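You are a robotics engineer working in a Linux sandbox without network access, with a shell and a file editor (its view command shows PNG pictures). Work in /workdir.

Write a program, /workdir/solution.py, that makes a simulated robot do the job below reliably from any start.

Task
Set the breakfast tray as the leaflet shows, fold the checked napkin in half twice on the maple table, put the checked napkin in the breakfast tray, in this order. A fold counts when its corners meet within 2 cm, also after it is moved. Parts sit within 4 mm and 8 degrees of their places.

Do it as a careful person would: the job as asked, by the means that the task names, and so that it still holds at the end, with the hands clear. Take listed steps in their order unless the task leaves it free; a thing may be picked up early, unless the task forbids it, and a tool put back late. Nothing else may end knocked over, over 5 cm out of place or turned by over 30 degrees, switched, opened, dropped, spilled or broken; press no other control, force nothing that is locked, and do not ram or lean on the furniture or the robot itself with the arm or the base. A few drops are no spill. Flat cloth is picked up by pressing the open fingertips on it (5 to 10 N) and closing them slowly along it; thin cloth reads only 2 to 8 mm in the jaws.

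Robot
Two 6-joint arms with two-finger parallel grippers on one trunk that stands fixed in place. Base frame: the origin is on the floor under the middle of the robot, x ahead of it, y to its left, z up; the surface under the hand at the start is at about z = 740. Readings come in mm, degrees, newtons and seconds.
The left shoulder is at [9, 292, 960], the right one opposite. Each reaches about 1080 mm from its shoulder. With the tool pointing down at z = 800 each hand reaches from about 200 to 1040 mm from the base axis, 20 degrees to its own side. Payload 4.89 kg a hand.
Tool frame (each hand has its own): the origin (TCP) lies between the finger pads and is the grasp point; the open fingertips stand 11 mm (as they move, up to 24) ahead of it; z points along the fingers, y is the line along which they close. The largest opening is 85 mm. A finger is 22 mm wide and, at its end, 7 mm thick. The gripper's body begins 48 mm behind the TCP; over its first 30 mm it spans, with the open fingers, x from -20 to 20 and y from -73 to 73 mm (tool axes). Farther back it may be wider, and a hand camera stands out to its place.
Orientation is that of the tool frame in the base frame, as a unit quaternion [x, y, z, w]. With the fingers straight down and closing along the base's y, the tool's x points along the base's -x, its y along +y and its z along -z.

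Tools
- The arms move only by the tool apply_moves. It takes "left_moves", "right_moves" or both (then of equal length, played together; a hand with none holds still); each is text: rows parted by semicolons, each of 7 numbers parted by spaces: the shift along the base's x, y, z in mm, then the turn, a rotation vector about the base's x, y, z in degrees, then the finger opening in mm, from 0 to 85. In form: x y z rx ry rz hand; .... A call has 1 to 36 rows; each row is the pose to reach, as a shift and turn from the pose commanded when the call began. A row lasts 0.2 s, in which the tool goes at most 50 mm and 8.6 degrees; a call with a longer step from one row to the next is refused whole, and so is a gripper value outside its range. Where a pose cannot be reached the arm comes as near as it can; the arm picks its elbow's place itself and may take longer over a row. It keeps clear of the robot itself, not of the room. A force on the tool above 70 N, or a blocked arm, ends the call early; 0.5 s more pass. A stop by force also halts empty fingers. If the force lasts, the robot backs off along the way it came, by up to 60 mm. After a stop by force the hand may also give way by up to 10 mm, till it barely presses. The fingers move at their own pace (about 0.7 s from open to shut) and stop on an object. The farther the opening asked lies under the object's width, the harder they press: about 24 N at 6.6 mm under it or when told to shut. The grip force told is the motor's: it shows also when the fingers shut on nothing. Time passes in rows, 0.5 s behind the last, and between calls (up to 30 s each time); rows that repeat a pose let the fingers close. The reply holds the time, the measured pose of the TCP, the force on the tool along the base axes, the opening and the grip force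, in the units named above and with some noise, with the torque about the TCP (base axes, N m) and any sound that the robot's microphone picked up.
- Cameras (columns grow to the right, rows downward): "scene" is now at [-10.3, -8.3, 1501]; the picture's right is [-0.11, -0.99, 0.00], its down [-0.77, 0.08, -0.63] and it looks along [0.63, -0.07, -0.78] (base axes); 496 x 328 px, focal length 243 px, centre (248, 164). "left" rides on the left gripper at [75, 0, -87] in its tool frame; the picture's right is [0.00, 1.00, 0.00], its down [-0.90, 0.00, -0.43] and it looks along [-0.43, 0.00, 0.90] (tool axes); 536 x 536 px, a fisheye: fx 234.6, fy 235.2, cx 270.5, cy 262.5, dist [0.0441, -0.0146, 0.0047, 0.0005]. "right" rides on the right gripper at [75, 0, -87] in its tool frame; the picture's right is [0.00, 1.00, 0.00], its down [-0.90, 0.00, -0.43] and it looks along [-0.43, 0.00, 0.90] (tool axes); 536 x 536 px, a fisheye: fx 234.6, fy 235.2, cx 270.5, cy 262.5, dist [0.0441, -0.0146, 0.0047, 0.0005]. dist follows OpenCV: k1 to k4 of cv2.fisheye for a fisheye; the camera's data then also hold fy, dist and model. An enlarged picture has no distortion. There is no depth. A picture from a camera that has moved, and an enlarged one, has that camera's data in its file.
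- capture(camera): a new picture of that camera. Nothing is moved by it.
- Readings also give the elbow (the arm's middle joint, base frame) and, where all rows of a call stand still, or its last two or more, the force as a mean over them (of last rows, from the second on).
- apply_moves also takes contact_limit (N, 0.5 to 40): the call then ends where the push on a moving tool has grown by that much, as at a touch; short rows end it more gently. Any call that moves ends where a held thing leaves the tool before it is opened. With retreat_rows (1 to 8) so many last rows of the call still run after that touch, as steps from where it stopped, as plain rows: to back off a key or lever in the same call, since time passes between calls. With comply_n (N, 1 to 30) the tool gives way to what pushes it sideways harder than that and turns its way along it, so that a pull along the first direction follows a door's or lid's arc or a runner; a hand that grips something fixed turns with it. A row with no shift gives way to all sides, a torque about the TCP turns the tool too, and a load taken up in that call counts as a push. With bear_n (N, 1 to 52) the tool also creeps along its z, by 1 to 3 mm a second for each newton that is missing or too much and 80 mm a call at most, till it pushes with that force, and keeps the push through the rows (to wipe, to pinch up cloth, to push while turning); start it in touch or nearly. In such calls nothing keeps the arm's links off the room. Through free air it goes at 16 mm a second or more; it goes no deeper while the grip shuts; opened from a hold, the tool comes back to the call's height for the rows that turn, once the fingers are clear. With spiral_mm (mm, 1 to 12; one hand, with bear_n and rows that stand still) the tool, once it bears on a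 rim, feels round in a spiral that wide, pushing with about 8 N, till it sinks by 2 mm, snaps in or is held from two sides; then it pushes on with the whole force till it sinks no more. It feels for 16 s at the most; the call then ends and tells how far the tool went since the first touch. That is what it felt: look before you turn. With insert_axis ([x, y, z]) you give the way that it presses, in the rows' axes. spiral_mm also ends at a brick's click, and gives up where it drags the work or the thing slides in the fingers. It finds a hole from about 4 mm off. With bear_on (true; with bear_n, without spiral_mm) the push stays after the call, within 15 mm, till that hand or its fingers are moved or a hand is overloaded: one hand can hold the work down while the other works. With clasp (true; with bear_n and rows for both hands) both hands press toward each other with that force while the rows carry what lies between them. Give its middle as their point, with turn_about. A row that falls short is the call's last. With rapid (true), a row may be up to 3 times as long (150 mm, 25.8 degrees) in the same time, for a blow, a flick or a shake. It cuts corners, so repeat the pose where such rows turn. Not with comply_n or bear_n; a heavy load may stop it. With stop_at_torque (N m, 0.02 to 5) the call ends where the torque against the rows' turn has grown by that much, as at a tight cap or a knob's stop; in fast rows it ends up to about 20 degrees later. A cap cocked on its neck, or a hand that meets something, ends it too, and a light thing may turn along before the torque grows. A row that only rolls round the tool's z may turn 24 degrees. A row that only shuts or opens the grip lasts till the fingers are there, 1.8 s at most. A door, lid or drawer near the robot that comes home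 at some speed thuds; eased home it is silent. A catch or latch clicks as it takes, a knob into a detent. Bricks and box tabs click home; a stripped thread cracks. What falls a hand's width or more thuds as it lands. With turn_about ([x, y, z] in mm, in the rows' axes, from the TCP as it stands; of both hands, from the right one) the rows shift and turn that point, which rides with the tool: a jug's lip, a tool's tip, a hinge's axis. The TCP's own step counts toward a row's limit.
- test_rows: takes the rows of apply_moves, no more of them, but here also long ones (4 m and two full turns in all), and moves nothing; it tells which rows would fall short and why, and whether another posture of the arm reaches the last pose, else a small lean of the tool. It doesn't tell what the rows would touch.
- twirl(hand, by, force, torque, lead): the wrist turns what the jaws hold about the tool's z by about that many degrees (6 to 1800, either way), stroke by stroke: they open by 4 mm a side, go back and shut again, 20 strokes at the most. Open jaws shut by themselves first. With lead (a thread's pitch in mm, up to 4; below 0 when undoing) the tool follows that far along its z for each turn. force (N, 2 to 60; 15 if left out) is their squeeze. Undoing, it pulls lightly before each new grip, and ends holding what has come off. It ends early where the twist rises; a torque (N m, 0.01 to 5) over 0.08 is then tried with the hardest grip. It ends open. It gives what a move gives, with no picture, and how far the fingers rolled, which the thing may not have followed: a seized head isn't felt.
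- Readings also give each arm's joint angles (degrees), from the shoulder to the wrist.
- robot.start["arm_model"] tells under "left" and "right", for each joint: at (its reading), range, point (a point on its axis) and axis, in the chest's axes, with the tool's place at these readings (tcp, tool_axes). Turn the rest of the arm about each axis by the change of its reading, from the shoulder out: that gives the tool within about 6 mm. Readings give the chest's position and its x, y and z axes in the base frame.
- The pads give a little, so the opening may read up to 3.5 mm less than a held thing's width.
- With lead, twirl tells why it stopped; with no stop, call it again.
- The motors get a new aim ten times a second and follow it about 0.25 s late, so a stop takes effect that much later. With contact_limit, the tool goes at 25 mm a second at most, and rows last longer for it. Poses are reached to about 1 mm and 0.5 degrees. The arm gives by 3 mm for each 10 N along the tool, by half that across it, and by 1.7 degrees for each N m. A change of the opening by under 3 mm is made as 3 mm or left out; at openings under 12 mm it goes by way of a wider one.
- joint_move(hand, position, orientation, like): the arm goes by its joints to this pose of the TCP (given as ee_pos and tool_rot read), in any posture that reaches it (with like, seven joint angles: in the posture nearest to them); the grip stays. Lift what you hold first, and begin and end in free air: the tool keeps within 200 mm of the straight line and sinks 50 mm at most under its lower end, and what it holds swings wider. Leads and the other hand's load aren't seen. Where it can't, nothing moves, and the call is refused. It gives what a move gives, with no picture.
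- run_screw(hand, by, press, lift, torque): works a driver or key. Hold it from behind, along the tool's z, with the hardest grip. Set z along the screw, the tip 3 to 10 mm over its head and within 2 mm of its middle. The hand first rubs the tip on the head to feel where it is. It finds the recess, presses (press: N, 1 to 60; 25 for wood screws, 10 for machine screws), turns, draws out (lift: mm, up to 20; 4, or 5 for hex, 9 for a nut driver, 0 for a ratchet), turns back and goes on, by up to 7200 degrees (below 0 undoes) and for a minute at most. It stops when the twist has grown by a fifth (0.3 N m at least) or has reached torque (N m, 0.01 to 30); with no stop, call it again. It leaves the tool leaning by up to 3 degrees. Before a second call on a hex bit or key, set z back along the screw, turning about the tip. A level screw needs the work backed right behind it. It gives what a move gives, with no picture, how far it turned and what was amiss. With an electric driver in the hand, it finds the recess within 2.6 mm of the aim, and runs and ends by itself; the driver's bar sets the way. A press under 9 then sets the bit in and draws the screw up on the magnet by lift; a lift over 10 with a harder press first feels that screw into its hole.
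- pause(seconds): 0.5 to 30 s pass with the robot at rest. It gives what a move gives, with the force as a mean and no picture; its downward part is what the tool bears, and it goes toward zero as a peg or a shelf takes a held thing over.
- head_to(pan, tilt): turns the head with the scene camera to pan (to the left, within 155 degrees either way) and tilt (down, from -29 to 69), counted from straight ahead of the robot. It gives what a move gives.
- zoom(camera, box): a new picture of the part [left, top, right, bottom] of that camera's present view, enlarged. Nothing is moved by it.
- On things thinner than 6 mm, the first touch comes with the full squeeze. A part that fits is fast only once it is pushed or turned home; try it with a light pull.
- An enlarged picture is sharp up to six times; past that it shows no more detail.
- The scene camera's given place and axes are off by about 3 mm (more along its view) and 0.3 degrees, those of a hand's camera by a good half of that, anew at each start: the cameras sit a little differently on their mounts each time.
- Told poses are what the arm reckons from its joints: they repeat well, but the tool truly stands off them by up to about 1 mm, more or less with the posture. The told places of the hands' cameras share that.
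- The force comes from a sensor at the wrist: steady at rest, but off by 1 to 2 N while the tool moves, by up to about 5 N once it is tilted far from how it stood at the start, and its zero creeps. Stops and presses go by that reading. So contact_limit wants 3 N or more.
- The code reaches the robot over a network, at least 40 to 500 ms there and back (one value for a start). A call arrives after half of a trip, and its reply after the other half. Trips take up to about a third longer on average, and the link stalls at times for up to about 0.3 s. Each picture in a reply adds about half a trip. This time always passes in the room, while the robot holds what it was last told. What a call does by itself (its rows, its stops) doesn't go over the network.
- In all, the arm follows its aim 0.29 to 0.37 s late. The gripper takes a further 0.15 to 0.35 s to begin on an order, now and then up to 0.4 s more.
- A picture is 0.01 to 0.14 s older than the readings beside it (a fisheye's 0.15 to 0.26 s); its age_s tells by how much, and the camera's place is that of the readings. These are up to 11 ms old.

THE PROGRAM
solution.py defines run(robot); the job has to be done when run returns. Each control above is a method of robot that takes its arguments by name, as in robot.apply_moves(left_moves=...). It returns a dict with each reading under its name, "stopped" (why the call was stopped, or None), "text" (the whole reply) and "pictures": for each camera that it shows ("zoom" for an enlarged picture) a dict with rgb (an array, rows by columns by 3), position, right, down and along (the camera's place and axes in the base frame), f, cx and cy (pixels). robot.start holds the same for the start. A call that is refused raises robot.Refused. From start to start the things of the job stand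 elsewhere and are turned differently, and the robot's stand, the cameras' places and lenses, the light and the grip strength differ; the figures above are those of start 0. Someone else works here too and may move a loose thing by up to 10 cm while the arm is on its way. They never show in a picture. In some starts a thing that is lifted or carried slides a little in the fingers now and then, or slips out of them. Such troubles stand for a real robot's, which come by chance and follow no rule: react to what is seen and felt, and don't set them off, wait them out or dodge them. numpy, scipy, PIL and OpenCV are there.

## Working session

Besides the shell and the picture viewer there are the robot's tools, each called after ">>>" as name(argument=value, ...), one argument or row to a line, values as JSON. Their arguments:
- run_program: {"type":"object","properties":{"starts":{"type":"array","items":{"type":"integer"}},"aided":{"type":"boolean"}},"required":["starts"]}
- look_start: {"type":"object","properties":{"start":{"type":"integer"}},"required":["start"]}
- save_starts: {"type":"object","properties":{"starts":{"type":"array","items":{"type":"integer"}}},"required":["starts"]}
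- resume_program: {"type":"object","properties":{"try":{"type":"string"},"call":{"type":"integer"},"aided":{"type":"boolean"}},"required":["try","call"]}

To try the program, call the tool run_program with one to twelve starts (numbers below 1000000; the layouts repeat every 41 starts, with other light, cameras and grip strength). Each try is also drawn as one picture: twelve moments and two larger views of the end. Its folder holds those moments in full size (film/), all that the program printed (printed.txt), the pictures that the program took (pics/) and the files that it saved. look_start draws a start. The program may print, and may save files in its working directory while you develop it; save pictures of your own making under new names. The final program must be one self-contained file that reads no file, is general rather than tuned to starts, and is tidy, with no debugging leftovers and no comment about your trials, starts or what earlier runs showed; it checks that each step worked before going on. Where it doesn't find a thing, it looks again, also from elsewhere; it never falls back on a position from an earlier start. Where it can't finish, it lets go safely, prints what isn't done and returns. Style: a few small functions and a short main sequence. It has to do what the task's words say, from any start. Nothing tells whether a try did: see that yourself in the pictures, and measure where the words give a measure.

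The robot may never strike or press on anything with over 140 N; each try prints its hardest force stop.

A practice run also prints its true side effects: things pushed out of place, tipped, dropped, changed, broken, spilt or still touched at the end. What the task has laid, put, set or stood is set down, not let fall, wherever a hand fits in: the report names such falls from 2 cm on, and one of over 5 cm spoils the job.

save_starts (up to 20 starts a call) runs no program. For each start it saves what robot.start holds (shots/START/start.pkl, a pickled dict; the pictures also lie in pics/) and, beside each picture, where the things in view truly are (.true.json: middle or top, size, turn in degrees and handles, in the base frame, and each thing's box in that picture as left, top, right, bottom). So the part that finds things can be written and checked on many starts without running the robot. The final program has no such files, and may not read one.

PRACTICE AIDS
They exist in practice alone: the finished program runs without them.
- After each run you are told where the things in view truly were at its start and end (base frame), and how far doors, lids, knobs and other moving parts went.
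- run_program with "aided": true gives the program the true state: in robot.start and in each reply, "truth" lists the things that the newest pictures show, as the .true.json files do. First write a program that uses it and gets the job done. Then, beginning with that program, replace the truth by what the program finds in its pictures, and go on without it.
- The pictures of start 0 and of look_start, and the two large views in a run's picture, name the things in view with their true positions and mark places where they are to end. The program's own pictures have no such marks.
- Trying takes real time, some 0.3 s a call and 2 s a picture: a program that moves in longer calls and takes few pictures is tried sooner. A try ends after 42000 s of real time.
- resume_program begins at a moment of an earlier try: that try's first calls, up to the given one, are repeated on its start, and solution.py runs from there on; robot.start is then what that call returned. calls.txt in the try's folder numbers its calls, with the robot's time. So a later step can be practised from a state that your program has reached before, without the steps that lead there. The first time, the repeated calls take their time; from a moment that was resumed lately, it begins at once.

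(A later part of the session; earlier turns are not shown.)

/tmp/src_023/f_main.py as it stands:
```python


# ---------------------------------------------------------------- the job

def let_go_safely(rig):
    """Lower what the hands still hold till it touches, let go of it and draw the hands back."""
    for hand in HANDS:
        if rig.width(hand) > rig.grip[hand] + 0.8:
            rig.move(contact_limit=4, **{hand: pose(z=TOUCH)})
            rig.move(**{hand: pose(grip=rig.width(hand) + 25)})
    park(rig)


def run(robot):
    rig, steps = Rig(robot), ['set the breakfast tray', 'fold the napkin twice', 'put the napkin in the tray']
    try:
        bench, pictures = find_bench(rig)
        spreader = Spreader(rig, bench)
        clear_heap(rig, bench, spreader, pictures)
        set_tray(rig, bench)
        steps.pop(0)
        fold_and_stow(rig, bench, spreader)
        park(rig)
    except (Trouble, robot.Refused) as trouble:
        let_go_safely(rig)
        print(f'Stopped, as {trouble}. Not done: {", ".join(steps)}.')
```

```bash
cd /workdir && cat src/b2_set.py src/f_main.py
```

```text
# ---------------------------------------------------------------- setting the tray

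PATCHES = [(x, y) for x in (530, 930) for y in (-580, -180, 220)]
LOOK = 150.0                # distance from which the hand looks at a part or a hole
RIM = FLOOR + CUP.height    # height of an egg cup's rim
SQUEEZE = 5.5               # the fingers are told to close this much beyond a part's width


def park(rig):
    rig.travel(**{hand: [pose(z=max(HIGH, rig.position(hand)[2])), pose(PARK[hand], HIGH, 0, 0, 0)] for hand in HANDS})


def survey(rig, pan=-10):
    """Enlarged pictures of the whole table, with the hands out of the way."""
    park(rig)
    rig.robot.head_to(pan=pan, tilt=50)
    rig.capture('scene')
    return [rig.zoom('scene', xy, 215) for xy in PATCHES]


def find_bench(rig):
    """The table's front edge and the two trays, and the pictures that show them."""
    for pan in (-10, -25, 5):
        pictures = survey(rig, pan)
        top = Top(pictures, MIDDLE, 700, TABLE + 10, 3.0)
        tray, side = see_tray(top), see_side_tray(top)
        if tray and side:
            return Bench(see_front(Top(pictures, MIDDLE, 700, TABLE, 3.0)), tray, side), pictures
    raise Trouble('the two trays are not to be seen')


def find_tray_again(rig, bench):
    for pan in (-10, -25):
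        tray = see_tray(Top(survey(rig, pan), MIDDLE, 700, TABLE + 10, 3.0), bench.tray)
        if tray:
            bench.tray = tray
            return
    raise Trouble('the breakfast tray is not to be seen')


def outward(xy):
    return bearing(xy[:2] - ARM_BASE['right'])


def stretch(xy):
    """How far the right arm has to reach for a place."""
    return dist(xy[:2], ARM_BASE['right'])


def inward(way, distance=120):
    """A way point drawn toward the right arm's base, clear of the leaflet and of the end of its reach."""
    return np.r_[way[:2] - distance * heading(outward(way)), way[2:]]


def glance(rig, point, half=70):
    rig.robot.pause(seconds=0.5)
    return rig.zoom('right', point, half, point[2])


def calibrate(rig, bench):
    """See one hole from two sides. That tells how the cameras sit on their mounts and where the tray truly is."""
    for _ in range(3):
        k = min(range(4), key=lambda k: stretch(bench.tray.hole(k)))
        hole, seen, turns = np.array([*bench.tray.hole(k), BLOCK]), [], []
        for turn in (60, -60):
            rig.travel(right=inward(aim(hole, LOOK, outward(hole) + turn, 0, 70), max(0.0, stretch(hole) - 860)))
            seen.append(see_hole(glance(rig, hole), k, hole[:2], 30))
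            turns.append(rig.rotation('right').as_matrix()[:2, :2])
        if all(xy is not None for xy in seen) and dist(*seen) < 11:
            rig.offset['right'][:2] = np.linalg.solve(turns[0] - turns[1], seen[1] - seen[0])
            rig.offset['scene'][:2] = seen[0] + turns[0] @ rig.offset['right'][:2] - hole[:2]
            bench.tray.centre += rig.offset['scene'][:2]
            return
        find_tray_again(rig, bench)
    raise Trouble('the holes of the breakfast tray are not to be seen')


def loose(bench, places, barren):
    """Those places that lie on the open table, in front of the leaflet and away from the `barren` ones."""
    return [xy for xy in places if 20 < xy[0] - bench.front[0] < 610 and -640 < xy[1] - bench.front[1]
            and xy[1] < bench.side.centre[1] + 190 and all(dist(xy[:2], other) > 35 for other in barren)]


def find_part(rig, bench, kind, count, barren):
    """The foot of the nearest of `count` loose parts of a kind; it is sought on the side tray, then all over the table."""
    side = np.r_[bench.side.centre, FLOOR]
    for look in range(3):
        if look == 1:
            park(rig)
        places = loose(bench, see_blots(survey(rig), kind) if look == 2 else
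                       see_parts(rig.zoom('scene', side, 160, FLOOR + 30), kind, side, 190, 0.8), barren)
        if places:
            xy = min(places[:count], key=stretch)[:2]
            return np.r_[xy, bench.ground(xy)]
    raise Trouble(f'no loose {kind.name} is to be seen')


def grips(rig, kind):
    return rig.grip['right'] < kind.width - 3.5 < rig.width('right') < max(kind.width, kind.height) + 3


def pick_up(rig, kind, foot, yaw, tilt):
    waist = foot + (0, 0, kind.waist)
    rig.move(step=45, right=aim(waist, kind.ahead + 42, yaw, tilt))
    if not rig.move(contact_limit=6, right=aim(waist, kind.ahead, yaw, tilt)):
        rig.move(right=pose(grip=kind.width - SQUEEZE))
    return grips(rig, kind)


def backed(rig, distance):
    """The right hand's way point that far back along its fingers."""
    way = rig.pose('right')
    way[:3] -= attitude(way).apply([0, 0, distance])
    return way


def withdraw(rig, kind):
    rig.move(right=pose(grip=max(kind.width, rig.width('right')) + 10))
    rig.move(right=backed(rig, LOOK - 15))


def carry(rig, point, yaw, tilt):
    """Lift the held part and take it to where the hand looks at a place."""
    lift, hover = np.array([0, 0, 25, 0, 0, 0, 0]), aim(point, LOOK, yaw, tilt)
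    first = [rig.pose('right') + lift, backed(rig, 90) + lift] if rig.position('right')[2] < 860 else []
    rig.insist(step=45, right=[*first, inward(hover), hover])


def lower(rig, kind, foot, yaw, tilt):
    """Lower the held part to a place, feeling for the hole where it lands on the rim; tells where it got down."""
    def above(height):
        return aim(foot + (0, 0, kind.waist + height), kind.ahead, yaw, tilt)

    def offset():
        return rig.position('right') - above(0)[:3]

    rig.insist(step=45, right=[above(60), above(30)])
    rig.move(contact_limit=4, right=above(-12))
    if kind is not EGG and offset()[2] > 4:
        rig.move(contact_limit=8, right=above(-3))
    if kind is not EGG and offset()[2] > 6:
        rig.move(right=[pose(), pose()], bear_n=8, spiral_mm=4, insert_axis=[0, 0, -1])
    return foot + offset() * (1, 1, 0) if offset()[2] < (16 if kind is EGG else 9) else None


def see_seat(rig, bench, kind, k, yaw, tilt):
    """Carry the held part over its hole; tells where its foot is to go, if the hole, or the cup in it, is seen."""
    point = np.array([*bench.tray.hole(k), RIM if kind is EGG else BLOCK])
    carry(rig, point, yaw, tilt)
    picture = glance(rig, point)
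    if kind is not EGG:
        xy = see_hole(picture, k, point[:2], 18)
        return None if xy is None else np.array([*xy, FLOOR])
    for cup in see_parts(picture, CUP, np.r_[point[:2], FLOOR], 18):
        return (bench.seats[k] if dist(cup, bench.seats[k]) < 5 else cup) + (0, 0, EGG_SEAT)
    return None


def look_at_egg(rig, centre, turns):
    pictures = []
    for turn in turns:
        rig.travel(right=[pose(z=max(rig.position('right')[2], 885)), aim(centre, 85, outward(centre) + turn, 30, 85)])
        pictures.append(glance(rig, centre, 45))
    rig.move(right=pose(z=910))
    return see_egg(pictures, centre, RIM)


def turn_egg(rig, centre, slant):
    """Grip an egg just above its cup's rim and take back its slant, as far as the hand can swing."""
    angle, out = min(np.linalg.norm(slant) - 3, 38), outward(centre)
    yaw = out + 30 + wrap(bearing(slant) - out - 30, 180)
    swings = np.outer(np.array([0, angle]) - min(angle / 2, 5), unit(slant))
    swings += heading(out) * max(0.0, (stretch(centre) - 912) / 4.4 - (swings @ heading(out)).min())
    before, after = swings @ np.transpose([heading(yaw), heading(yaw + 90)])
    depth = max(1.5, centre[2] - RIM - 0.8 - np.radians(np.abs(before)) @ (11, 24))

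    def around(swing, height, grip=KEEP):
        return aim(centre + (0, 0, height), finger_length(EGG.width) - depth, yaw, swing[0], grip, swing[1])

    rig.travel(right=inward(around(before, 85, EGG.width + 9), 20))
    rig.move(step=35, right=around(before, 25))
    rig.move(contact_limit=4, right=around(before, 0))
    rig.move(right=pose(grip=EGG.width - SQUEEZE))
    if grips(rig, EGG):
        rig.move(right=[around(before, 1.5 + angle / 5), around(after, 1.5 + angle / 5)])
        rig.move(step=3, contact_limit=3, right=around(after, 0))
    rig.move(right=pose(grip=EGG.width + 9))
    rig.move(right=[backed(rig, 35), inward(backed(rig, 70), 20)])


def sits(rig, kind, foot):
    """Where a part is seen to sit, if it is at its place.

    An egg rolls against its cup's wall, and is turned till it is upright enough.
    """
    waist = foot + (0, 0, kind.waist)
    if kind is not EGG:
        return next(iter(see_shapes(glance(rig, waist), kind, foot, 6)), None)
    for allowed in (6.5, 7, 7.2, 7.4, 7.6, 7.8, *[8] * 8):
        seen = look_at_egg(rig, waist, (-10, 70)) or look_at_egg(rig, waist, (45, -35))
        if seen is None or np.linalg.norm(seen[1]) < allowed:
            return seen and foot
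        centre, slant = seen
        centre[2] = max(waist[2], centre[2] - 1.5) if np.linalg.norm(slant) > 40 else waist[2]
        turn_egg(rig, centre, slant)
    raise Trouble('an egg does not stay upright in its cup')


def put_in(rig, bench, kind, k, tilt):
    """Lower the held part into hole `k`, or into the cup there; tells where its foot is, if it went in."""
    for again in (False, True):
        if again:
            find_tray_again(rig, bench)
        row = easy_yaw('right', bench.tray.hole(k), bench.tray.yaw)
        yaw = float(np.clip(outward(bench.tray.hole(k)), row - 45, row + 45))
        seat = see_seat(rig, bench, kind, k, yaw, tilt)
        if not grips(rig, kind):
            break
        if seat is not None:
            return lower(rig, kind, seat, yaw, tilt)
    return None


def stand_up(rig, bench, kind, middle, axis):
    """Lay a fallen part between the trays with its foot ahead or, if it lies so, swing it upright; tells whether it was moved."""
    spot, yaw = np.r_[bench.front + (380, -25), TABLE], outward(middle) if axis[2] else bearing(-axis)
    if axis[2] or dist(middle[:2], spot[:2]) < 60 and abs(yaw) < 30:
        ways = [(middle + 8 * axis, kind.width, (yaw, 55), (outward(spot) - 170, -35))]
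    else:
        free = outward(middle) - 11     # the heading from which the wrist turns equally far either way
        ways = [(middle, width, (free + wrap(yaw + turn - free, 360), 0), (turn, 0))
                for width, turn in ((kind.width, 0), (kind.height, -90))]
    for point, width, first, last in ways:
        held = replace(kind, width=width, waist=0, ahead=finger_length(width) + 10 - kind.width / 2)
        rig.travel(right=[pose(z=TABLE + 170), aim(point, 130, *first, width + 22)])
        moved = pick_up(rig, held, point, *first)
        if moved:
            rig.insist(right=[pose(z=TABLE + 150), *(aim(spot + z * UP, held.ahead, *last) for z in (130, 55))])
            rig.move(contact_limit=3, right=aim(spot + 10 * UP, held.ahead, *last))
        withdraw(rig, held)
        if moved:
            break
    return moved


def fetch(rig, bench, kind, k, foot, yaw, tilt):
    """Take a part to its place, or back where it was if it does not go in; tells where it is seen to sit."""
    seat = put_in(rig, bench, kind, k, tilt) if pick_up(rig, kind, foot, yaw, tilt) else None
    if seat is None and grips(rig, kind):
        carry(rig, foot + kind.waist * UP, yaw, tilt)
        lower(rig, kind, foot, yaw, tilt)
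    withdraw(rig, kind)
    return None if seat is None else sits(rig, kind, seat)


def set_part(rig, bench, kind, k, count):
    """Put one of `count` loose parts of a kind in its place and see that it sits there."""
    barren = [bench.tray.hole(i) for i in range(4)]
    for skew in (0, 0, 0, 35, -35, 0) * 3:
        guess = find_part(rig, bench, kind, count, barren)
        tilt = float(np.clip((max(stretch(guess), stretch(bench.tray.hole(k)) + 10) - 875) / 4.6, 0, 33))
        yaw = outward(guess) + skew * (1 - tilt / 40)
        rig.travel(right=aim(guess + kind.waist * UP, LOOK, yaw, tilt, kind.width + 24))
        picture = glance(rig, guess + kind.waist * UP)
        feet = loose(bench, see_parts(picture, kind, guess, 36), barren[:4])
        fallen = see_fallen(picture, kind, guess) if kind is CUP or kind is not EGG and not feet else None
        if feet and not fallen:
            seat = fetch(rig, bench, kind, k, feet[0], yaw, tilt)
            if seat is not None:
                bench.note_seat(k, seat)
                return rig.travel(right=inward(rig.pose('right')))
        elif not (fallen and stand_up(rig, bench, kind, *fallen)):
            barren.append(guess[:2])
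        park(rig)
    raise Trouble(f'the {kind.name} does not come to its place')


def set_tray(rig, bench):
    """As on the leaflet: a cup in each wide hole, an egg in each cup, then the salt, and the pepper at the end."""
    calibrate(rig, bench)
    far, near = sorted((0, 1), key=lambda k: -stretch(bench.tray.hole(k)))
    for kind, k, count in ((CUP, far, 2), (CUP, near, 1), (EGG, far, 2), (EGG, near, 1), (SALT, 2, 1), (PEPPER, 3, 1)):
        set_part(rig, bench, kind, k, count)


# ---------------------------------------------------------------- the job

@dataclass
class Progress:
    tray_set: bool = False
    folds: int = 0

    def steps_left(self):
        steps = 'set the breakfast tray', 'fold the napkin twice', 'put the napkin in the tray'
        return steps[self.tray_set + (self.folds == 2):]


def let_go_safely(rig):
    """Lower what the hands still hold till it touches, let go of it and draw the hands back."""
    for hand in HANDS:
        if rig.width(hand) > rig.grip[hand] + 0.8:
            rig.move(contact_limit=4, **{hand: pose(z=TOUCH)})
            rig.move(**{hand: pose(grip=rig.width(hand) + 25)})
    park(rig)


def run(robot):
    rig, progress = Rig(robot), Progress()
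    try:
        bench, pictures = find_bench(rig)
        spreader = Spreader(rig, bench)
        clear_heap(rig, bench, spreader, pictures)
        set_tray(rig, bench)
        progress.tray_set = True
        fold_and_stow(rig, bench, spreader, progress)
        park(rig)
    except (Trouble, robot.Refused) as trouble:
        let_go_safely(rig)
        print(f'Stopped, as {trouble}. Not done: {", ".join(progress.steps_left())}.')
```

```bash
cd /workdir && cat src/c_see.py src/e_napkin.py
```

```text
# ---------------------------------------------------------------- seeing the napkin

SIDE = 293.0    # length of the napkin's side
HALF = 142.5    # its width when folded; the crease takes up a little
CHECK = 33.5    # period of its pattern
BORDER = 4.4    # a hem runs this far outside the middle of a stripe
WHOLE = 7.5     # the tip of a corner that lies flat is nearer than this to the outline
ROUGH = 20.0    # the same measure for a corner that is only guessed at
ACROSS = np.linspace(2, 2 + CHECK, 16, endpoint=False)


@dataclass
class Corner:
    """A square corner; the cloth lies between its side `first` and the side left of that.

    `flaw` is how much of its tip is missing, as when it is curled.
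    """
    tip: np.ndarray
    first: np.ndarray
    flaw: float = 0.0

    @property
    def second(self):
        return perp(self.first)

    @property
    def inward(self):
        return unit(self.first + self.second)

    @property
    def lack(self):
        """How far its tip has drawn back along either side."""
        return 0.7 * max(0.0, self.flaw - 5)


@dataclass
class Hem:
    """A straight piece of the napkin's own border, with the cloth on its left."""
    start: np.ndarray
    end: np.ndarray
    quality: float

    @property
    def along(self):
        return unit(self.end - self.start)

    @property
    def length(self):
        return dist(self.start, self.end)


def cloth_mask(top):
    """Where the napkin is. Its colours lie on one curve from white to yellow; wood is redder."""
    lit = top.seen & (top.light > -1.3)
    tint = np.clip(top.yellow, -0.3, 0.7)
    curve = np.array([-0.23, 0.36, -0.055])
    dots = morph(lit & (top.yellow > 0.26) & (top.red - np.polyval(curve, tint) < 0.07), cv2.MORPH_OPEN, 2 / top.scale)
    dots &= largest(away(dots) * top.scale < 24, dots)
    if dots.sum() * top.scale ** 2 < 400:
        return None
    gap = away(dots) * top.scale
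    core = morph(dots, cv2.MORPH_CLOSE, 20 / top.scale) & lit
    curve[1:] += np.polyfit(tint[core], (top.red - np.polyval(curve, tint))[core], 1)
    shade = top.light - blur(top.light * dots, 14 / top.scale) / (blur(dots, 14 / top.scale) + 1e-12)
    features = np.dstack([70 + 900 * (top.red - np.polyval(curve, tint)),
                          120 + 150 * np.minimum(top.yellow, -0.22), 120 + 25 * np.clip(shade, -3, 0.2)])
    labels = np.where((gap > 32) | ~top.seen, cv2.GC_BGD, cv2.GC_PR_BGD).astype(np.uint8)
    labels[core | (lit & (gap < 24) & (features[..., 0] < 88) & (shade > -0.3))] = cv2.GC_PR_FGD
    labels[morph(dots, cv2.MORPH_ERODE, 2 / top.scale) | morph(core, cv2.MORPH_ERODE, 10 / top.scale)] = cv2.GC_FGD
    box = ndimage.find_objects((gap < 48).astype(int))[0]
    part = np.ascontiguousarray(labels[box])
    cv2.setRNGSeed(0)
    cv2.grabCut(np.ascontiguousarray(features[box].clip(0, 255).astype(np.uint8)), part, None,
                np.zeros((1, 65)), np.zeros((1, 65)), 2, cv2.GC_INIT_WITH_MASK)
    labels[box] = part
    return ndimage.binary_fill_holes(largest(morph(labels & 1, cv2.MORPH_OPEN, 2 / top.scale)))


def straight_runs(outline, tolerance=4.0, least=45):
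    count, ring, runs, last = len(outline), np.vstack([outline, outline]), [], 0
    for first in range(count):
        last, grew = max(last, first + 2), False
        while last + 1 < first + count:
            chord = ring[first:last + 2] - ring[first]
            if np.abs(chord @ perp(chord[-1])).max() >= tolerance * np.linalg.norm(chord[-1]):
                break
            last, grew = last + 1, True
        if grew and dist(ring[last], ring[first]) >= least:
            runs.append(ring[first:last + 1])
    return runs


def hem_offset(wave):
    """How far a hem lies from the line at which the phase of the stripes was taken."""
    return wrap(np.angle(wave) * CHECK / (2 * np.pi) - BORDER, CHECK / 2)


class Cloth:
    """The napkin in a top view: its outline, hems and corners."""

    def __init__(self, top, mask):
        self.top, self.mask = top, mask.astype(np.float32)
        self.pattern = np.clip(1 - np.exp(-top.yellow - 0.24), 0, 0.62)
        self.pattern /= np.percentile(self.pattern[mask], 90)
        self.centre = top.world(np.argwhere(mask).mean(0))
        self.openness = mask.sum() * (top.scale / SIDE) ** 2
        self.outline = self.trace(mask)
        self.hems = self.find_hems()
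        self.corners = self.find_corners()

    def trace(self, mask, spacing=3.0):
        contour = max(cv2.findContours(mask.astype(np.uint8), cv2.RETR_EXTERNAL, cv2.CHAIN_APPROX_NONE)[0], key=len)
        ring = self.top.world(ndimage.gaussian_filter1d(contour[:, 0, ::-1].astype(float), 2, axis=0, mode='wrap'))
        if cv2.contourArea(ring.astype(np.float32), oriented=True) < 0:
            ring = ring[::-1]
        ring = np.vstack([ring, ring[:1]])
        run = np.r_[0, np.cumsum(np.linalg.norm(np.diff(ring, axis=0), axis=1))]
        return np.stack([np.interp(np.arange(0, run[-1], spacing), run, c) for c in ring.T], 1)

    def covers(self, xy):
        return self.top.at(self.mask, xy) > 0.5

    def gap(self, xy):
        return np.linalg.norm(self.outline - xy, axis=1).min()

    def weave(self, origin, along, lengths, depths=ACROSS):
        """Complex amplitudes of the stripes that run along a strip and of those that cross it."""
        strip = self.top.at(self.pattern, origin + lengths[:, None, None] * along + depths[None, :, None] * perp(along))
        strip = (strip - strip.mean()) / 0.16
        return (np.mean(strip * np.exp(2j * np.pi * depths / CHECK)[None, :]),
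                np.mean(strip * np.exp(2j * np.pi * lengths / CHECK)[:, None]))

    def hem_along(self, run):
        """The hem that a straight run of the outline follows; None where it is a mere fold."""
        middle = run[2:-2].mean(0)
        along = np.linalg.svd(run[2:-2] - middle, full_matrices=False)[2][0]
        along *= np.sign(along @ (run[-1] - run[0]))
        lengths = np.arange((run[0] - middle) @ along, (run[-1] - middle) @ along, 2.0)
        waves = {turn: self.weave(middle, heading(bearing(along) + turn), lengths)[0] for turn in range(-10, 11)}
        turn = max(waves, key=lambda t: abs(waves[t]))
        wave = waves[turn]
        if abs(wave) < 0.55 or abs(hem_offset(wave)) > 4 or abs(np.radians(turn)) * np.ptp(lengths) > 9:
            return None
        along = heading(bearing(along) + turn)
        line = middle + perp(along) * hem_offset(wave) + np.arange(lengths[0] - 25, lengths[-1] + 25)[:, None] * along
        line = line[largest(self.covers(line + 7 * perp(along)) & ~self.covers(line - 9 * perp(along)))]
        return Hem(line[0], line[-1], abs(wave)) if len(line) > 40 else None

    def corner_at(self, guess, first_side):
        """The napkin's own corner near a place, if the cloth lies flat there, left of `first_side`."""
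        sides = [heading(bearing(first_side) + turn) for turn in range(-12, 13, 2)]
        x = max(sides, key=lambda side: np.abs(self.weave(guess, side, ACROSS)).sum())
        y, waves = perp(x), np.array(self.weave(guess, x, ACROSS))
        if np.abs(waves).min() < 0.55 or np.abs(hem_offset(waves)).max() > 5.5:
            return None
        corner = guess + y * hem_offset(waves[0]) + x * hem_offset(waves[1])
        out = np.arange(10, 45, 3.0)[:, None]
        inside, outside = (self.covers(corner + np.vstack([out * x + d * y, out * y + d * x])).mean() for d in (6, -6))
        return Corner(corner, x, self.gap(corner)) if inside > 0.9 and outside < 0.1 else None

    def find_corners(self):
        """The napkin's own corners: those seen as such, and those where two hems would meet."""
        found = [self.corner_at(*end) for hem in self.hems for end in ((hem.start, hem.along), (hem.end, perp(hem.along)))]
        for before, after in permutations(self.hems, 2):
            if perp(before.along) @ after.along > 0.95:
                tip = before.end + before.along * np.linalg.solve(np.c_[before.along, after.along], after.start - before.end)[0]
                if max(dist(tip, before.end), dist(tip, after.start)) < 50:
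                    found.append(Corner(tip, after.along, max(WHOLE, self.gap(tip))))
        kept = []
        for corner in filter(None, found):
            if all(dist(corner.tip, known.tip) > 20 for known in kept):
                kept.append(corner)
        return kept

    def yellow_hems(self, corner):
        """How many of a corner's hems run along a yellow stripe; that differs by one between neighbouring corners."""
        offsets = np.angle(self.weave(corner.tip, corner.first, ACROSS)) * CHECK / (2 * np.pi) - BORDER
        return int(np.sum(np.abs(wrap(offsets, CHECK)) < CHECK / 4))

    def rough_corner(self, hem, way):
        """Where the cloth ends along a hem's line, behind its start (1) or past its end (-1), taken as a corner."""
        along, inward = way * hem.along, perp(hem.along)
        known = [corner for corner in self.corners if dist(corner.tip, (hem.start, hem.end)[way < 0]) < 50]
        if known:
            return known[0]
        steps = np.mgrid[-220:30:3, -12:36:3].reshape(2, -1).T
        tips = (hem.start, hem.end)[way < 0] + steps @ np.array([along, inward])
        room = self.covers(tips[:, None] + np.array([(4, 28), (14, 4), (34, 4), (14, 52)]) @ np.array([along, inward])).all(1)
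        return Corner(tips[np.argmin(np.where(room, steps @ (1, 1.3), np.inf))], along if way > 0 else inward, ROUGH)

    def outer_corner(self, guess, first_side):
        """The square corner of the outline near a place, whether hems or folds make it."""
        ring, outward = self.outline, -unit(first_side + perp(first_side))
        near = np.linalg.norm(ring - guess, axis=1) < 70
        if not near.any():
            return None
        ring = np.roll(ring, -np.argmax(np.where(near, ring @ outward, -np.inf)), 0)
        ahead, behind = ring[4:22], ring[-21:-3]

        def misfit(x):
            offsets = np.r_[ahead @ perp(x) - np.median(ahead @ perp(x)), behind @ x - np.median(behind @ x)]
            return np.abs(offsets).mean()

        x = min((heading(bearing(first_side) + turn) for turn in range(-25, 26)), key=misfit)
        tip = x * np.median(behind @ x) + perp(x) * np.median(ahead @ perp(x))
        return Corner(tip, x, self.gap(tip)) if misfit(x) < 4 else None

    def vertex(self, corner):
        """The outline's own tip at a corner; a raised hem, which shifts the corner's sides, does not mislead it."""
        spread = np.linalg.norm(self.outline - corner.tip, axis=1)
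        return self.outline[np.argmin(self.outline @ corner.inward + 10 * np.maximum(spread - 40, 0))] - 2.5 * corner.inward

    def box(self):
        """The corners of the rectangle that fits the outline best, and how far most of the outline strays from it."""
        ring, tangents = self.outline, np.roll(self.outline, -3, 0) - np.roll(self.outline, 3, 0)
        tangents = tangents @ (1, 1j)
        yaw = np.degrees(np.angle(np.sum(tangents ** 4))) / 4
        sides = [heading(yaw + 90 * k) for k in range(4)]
        lines = [np.median(ring[np.abs(np.angle(tangents / (side @ (1, 1j)))) < np.pi / 4] @ perp(side)) for side in sides]
        depth = np.min([ring @ perp(side) - line for side, line in zip(sides, lines)], 0)
        return ([Corner(perp(sides[k]) * lines[k] + perp(sides[k - 1]) * lines[k - 1], sides[k]) for k in range(4)],
                np.percentile(np.abs(depth), 92))

    def find_hems(self):
        found, kept = filter(None, map(self.hem_along, straight_runs(self.outline))), []
        for hem in sorted(found, key=lambda h: -h.length * min(h.quality, 0.9)):
            middle = (hem.start + hem.end) / 2
            if not any(k.along @ hem.along > 0.9 and 0 < (middle - k.start) @ k.along < k.length for k in kept):
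                kept.append(hem)
        return kept


def see_edge(cloth, guess):
    """Where along x the table's front edge runs, from the step in brightness and colour beside the napkin."""
    top = cloth.top
    band = np.abs(top.origin[0] + np.arange(len(top.light)) * top.scale - guess) < 22
    bare = ~morph(cloth.mask, cv2.MORPH_DILATE, 12)[band].any(0) & top.seen[band].all(0)
    if not band.any() or bare.sum() * top.scale < 40:
        return guess
    step = sum(np.abs(np.median(np.gradient(image[:, bare], axis=0), axis=1)) for image in (top.light, top.red, top.yellow))
    return top.world((np.argmax(blur(step[:, None], 1)[:, 0] * band), 0))[0]


def see_cloth(pictures, centre, half, z=TABLE + 2, scale=1.0):
    top = Top(pictures, centre, half, z, scale)
    mask = cloth_mask(top)
    return Cloth(top, mask) if mask is not None and mask.sum() * scale ** 2 > 1500 else None


# ---------------------------------------------------------------- the napkin's steps

def find_napkin(rig, xy, half):
    """The whole napkin in one view; it is looked for at a place first, then all over the table."""
    for _ in range(4):
        cloth = look_down(rig, xy, half)
        if cloth and np.abs(cloth.outline - xy).max() < half - 6:
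            return cloth
        cloth = cloth or see_cloth(survey(rig), MIDDLE, 700, scale=2.0)
        if cloth:
            xy, half = (cloth.outline.min(0) + cloth.outline.max(0)) / 2, 250
    raise Trouble('the napkin is not to be seen')


def take(rig, steps):
    """Pinch the napkin with both hands and lift it a little; tells whether both hold it."""
    rig.travel(**together(steps[:-1]))
    if grasp(rig, steps[-1]):
        rig.move(**raised(steps[-1], 130))
    if len(holding(rig)) < 2:
        rig.insist(**raised(steps[-1], 20))
        let_go(rig, HANDS)
    return len(holding(rig)) == 2


def swing(rig, lane, hold, turn, flaw):
    """Lay the napkin out from the side that is held, folded in half if it hangs true; tells whether it was folded."""
    span = hoist(rig, lane, hold, turn)

    def stance(middle, height, turn=0.0):
        return abreast(middle, span, height, turn)

    if len(holding(rig)) == 1:
        hand, = holding(rig)
        trail_out(rig, lane, hand, SIGN[hand] * (1 if turn == hold.turn else -1))
        return False
    if not hold.straight or turn != hold.turn or span < SIDE - 55 or max(c.flaw for c in hold.corners) > flaw:
        draw_on(rig, lane, stance, 230)
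    elif tips := lay_out(rig, lane, stance, SIDE, 210, (flaw - 2, flaw)):
        fold_over(rig, stance, [tip + 2 * corner.lack * np.array([-1, SIGN[hand]])
                                for hand, tip, corner in zip(HANDS, tips, hold.corners)])
        unpinch(rig, HANDS)
        return True
    lay_down(rig, lane, stance)
    return False


class Spreader:
    """Opens the napkin bit by bit till it can be folded, and changes its ways when they lead nowhere."""

    def __init__(self, rig, bench):
        self.rig, self.bench, self.dice, self.history = rig, bench, np.random.default_rng(0), []

    def tired_of(self, step, times):
        return self.history[-times:] == [step] * times

    def trail(self, cloth):
        chance = 40 + 70 * self.history[-4:].count('trail')
        options = [(promise + self.dice.uniform(0, chance), *rest) for promise, *rest in tips(cloth, self.bench)]
        self.history.append('trail')
        lift_by_tip(self.rig, self.bench.lane, options)

    def choose(self, cloth):
        """The most promising hold that both hands can reach, and how they get to it."""
        options = []
        if self.bench.tray.depth(cloth.centre) < 0 and cloth.openness > 0.3 and not self.tired_of('miss', 3):
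            options += [] if self.tired_of('swing', 4) or cloth.openness < 0.45 else side_holds(cloth)
            options += [] if self.tired_of('lay', 4) else corner_holds(cloth)
        options = [hold for hold in options if hold.feasible(cloth, self.bench)]
        chance = 150 if self.tired_of('miss', 1) else 10
        options.sort(key=lambda hold: -hold.promise - self.dice.uniform(0, chance))
        while options:
            hold = options[0]
            if way_in := approach(self.rig, hold):
                return hold, *way_in
            options = [other for other in options if dist(other.places, hold.places) > 40]
        return None

    def step(self, cloth):
        """Handle the napkin once; tells whether that folded it, and where it should be now."""
        rig, lane, choice = self.rig, self.bench.lane, self.choose(cloth)
        if choice is None:
            self.trail(cloth)
            return False, lane + (130, 0)
        hold, turn, steps = choice
        if not take(rig, steps):
            self.history.append('miss')
            return False, cloth.centre
        if not all(hold.corners):
            self.history.append('lay')
            return False, lay_sideways(rig, lane, hold, turn)
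        self.history.append('swing')
        return swing(rig, lane, hold, turn, min(10 + self.history.count('swing'), 15)), lane + (130, 0)


def clear_heap(rig, bench, spreader, pictures):
    """Trail the crumpled napkin to the front of the table, where it is out of the way of the parts."""
    heap = see_cloth(pictures, MIDDLE, 700, scale=2.0)
    view = heap.centre if heap else MIDDLE, 150
    for _ in range(5):
        cloth = find_napkin(rig, *view)
        if cloth.centre[0] < bench.front[0] + 200:
            bench.front[0] = see_edge(cloth, bench.front[0])
            return
        spreader.trail(cloth)
        view = bench.lane + (130, 0), 250
    raise Trouble('the napkin cannot be drawn out')


def draw_aside(rig, edge, corners):
    """Slide the once folded napkin along the front edge to where the left hand can take its right end."""
    centre = np.mean([corner.tip for corner in corners], 0)
    shift = np.array([min(0.0, edge + 125 - centre[0]), ASIDE + SIDE / 2 - centre[1]])
    along = max((corner.first for corner in corners), key=lambda way: way[1])
    if shift[1] < 30:
        return corners
    slide(rig, centre + 90 * along, bearing(along) - 90, centre + shift + (0, 90), 0)
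    return neat(look_down(rig, centre + shift, 190), SIDE, HALF, 15)


def take_end(rig, tip, far, edge):
    """Take the end of the once folded napkin: the open corners by their faces, the crease in a pinch.

    Tells the places of the two grips, if both hold.
    """
    rig.travel(right=pose((edge + 200, -200), TOUCH + HANG, 90))
    near = take_corner(rig, 'left', tip, edge, 0.8)
    if near is None:
        return None
    inward = unit(far - tip)
    crease, yaw = far - SPINE * inward + REACH * perp(inward), bearing(inward) + 180
    ways = {'right': fingers_at(crease, 0, yaw)}
    rig.travel(right=[fingers_at(crease + (60, 0), 220, yaw), raised(ways, 110, GAPE)['right']])
    if grasp(rig, ways, (7, 10, 10)):
        return near, crease
    slip_out(rig, 'left', -heading(SCOOP))
    return None


def fold_again(rig, bench, corners):
    """Make the second fold, in the gap between the trays; tells whether it was made, and where the napkin should be."""
    corners = draw_aside(rig, bench.front[0], corners)
    jutting = corners and push_to_edge(rig, 'left', bench.front[0], corners, JUT)
    grips = jutting and take_end(rig, *jutting)
    if not grips:
        return False, np.array([bench.front[0] + 90, ASIDE + SIDE / 2])
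    tip, far, edge = jutting
    inward, width = unit(far - tip), dist(far, tip)
    margin, reach = (grips[0] - tip) @ inward, (grips[0] - tip) @ perp(inward)

    def stance(middle, height, turn=0.0):
        side, aloft = heading(turn + 90), np.clip((height - 25) / 75, 0, 1)
        left = middle + (width / 2 - margin) * side + (reach + 4 - REACH + 14 * aloft) * heading(turn)
        return {'left': fingers_at(left, height + 1 + (42 - reach) * aloft, turn - 90, 25, 45 * (1 - aloft)),
                'right': fingers_at(middle - (width / 2 - SPINE) * side, height, turn + 90,
                                    12 * abs(np.sin(np.radians(turn))))}

    lane, depth = np.array([edge, bench.front[1] - 25]), max(225, LEANING + 160 - edge)
    start, end, turn = np.mean(grips, 0) + (50, 20), lane + (80, 0), bearing(inward) + 90
    rig.insist(step=30, **together([stance(start + k * (end - start), 130 + k * (HANG - 130), turn * (1 - k))
                                    for k in np.linspace(0, 1, 5)]))
    corner, crease = (lay_out(rig, lane, stance, width, depth, (16, 19, 22))
                      or [lane + (depth - 178, y) for y in (width / 2, -width / 2)])
    across = unit(corner - crease)
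    goal = corner + 0.7 * (HALF - 5 - dist(corner, crease)) * across
    fold_over(rig, stance, [goal, goal - width * across])
    unpinch(rig, ['right'])
    slip_out(rig, 'left', -heading(rig.pose('left')[3] + 90))
    return True, lane + (depth - 105, 0)


def stow(rig, bench, corners, attempt):
    """Carry the twice folded napkin to the tray by its open corner; tells where the napkin should be now."""
    centre = np.mean([corner.tip for corner in corners], 0)
    if bench.tray.depth(centre) > 0:
        slide(rig, centre, outward(centre), bench.tray.middle, outward(centre))
        return bench.tray.middle
    jutting = push_to_edge(rig, 'right', bench.front[0], corners, JUT + 3 + 5 * min(attempt, 2))
    spot = take_corner(rig, 'right', jutting[0], jutting[2], STACK if attempt < 3 else 0.8) if jutting else None
    if spot is None:
        return np.array([bench.front[0] + 70, -ASIDE - SIDE / 4])
    ahead = heading(-SCOOP)
    rig.insist(step=25, right=[under('right', spot + 25 * ahead, 70, 35, 0),
                               fingers_at(spot + 110 * ahead, 200, 90 - SCOOP), pose(z=TOUCH + HANG)])
    lay_in_tray(rig, bench.tray)
    return bench.tray.middle


def in_tray(rig, bench, corners):
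    find_tray_again(rig, bench)
    return min(bench.tray.depth(corner.tip) for corner in corners) > 0


def fold_and_stow(rig, bench, spreader, progress):
    """Go on from whatever state the napkin is seen in, till it lies in the tray, folded twice."""
    place, attempt = bench.lane + (130, 0), 0
    for _ in range(60):
        folds = progress.folds
        cloth = find_napkin(rig, place, (250, 210, 150)[folds])
        corners = folds and attempt < 6 and neat(cloth, SIDE / folds + folds, HALF, 13)
        if not corners:
            progress.folds = 0
            progress.folds, place = spreader.step(cloth)
        elif folds == 1:
            folded, place = fold_again(rig, bench, corners)
            progress.folds += folded
        elif in_tray(rig, bench, corners):
            return
        else:
            place = stow(rig, bench, corners, attempt)
        attempt = attempt + 1 if corners and progress.folds == folds else 0
    raise Trouble('the napkin does not yield to the hands')
```

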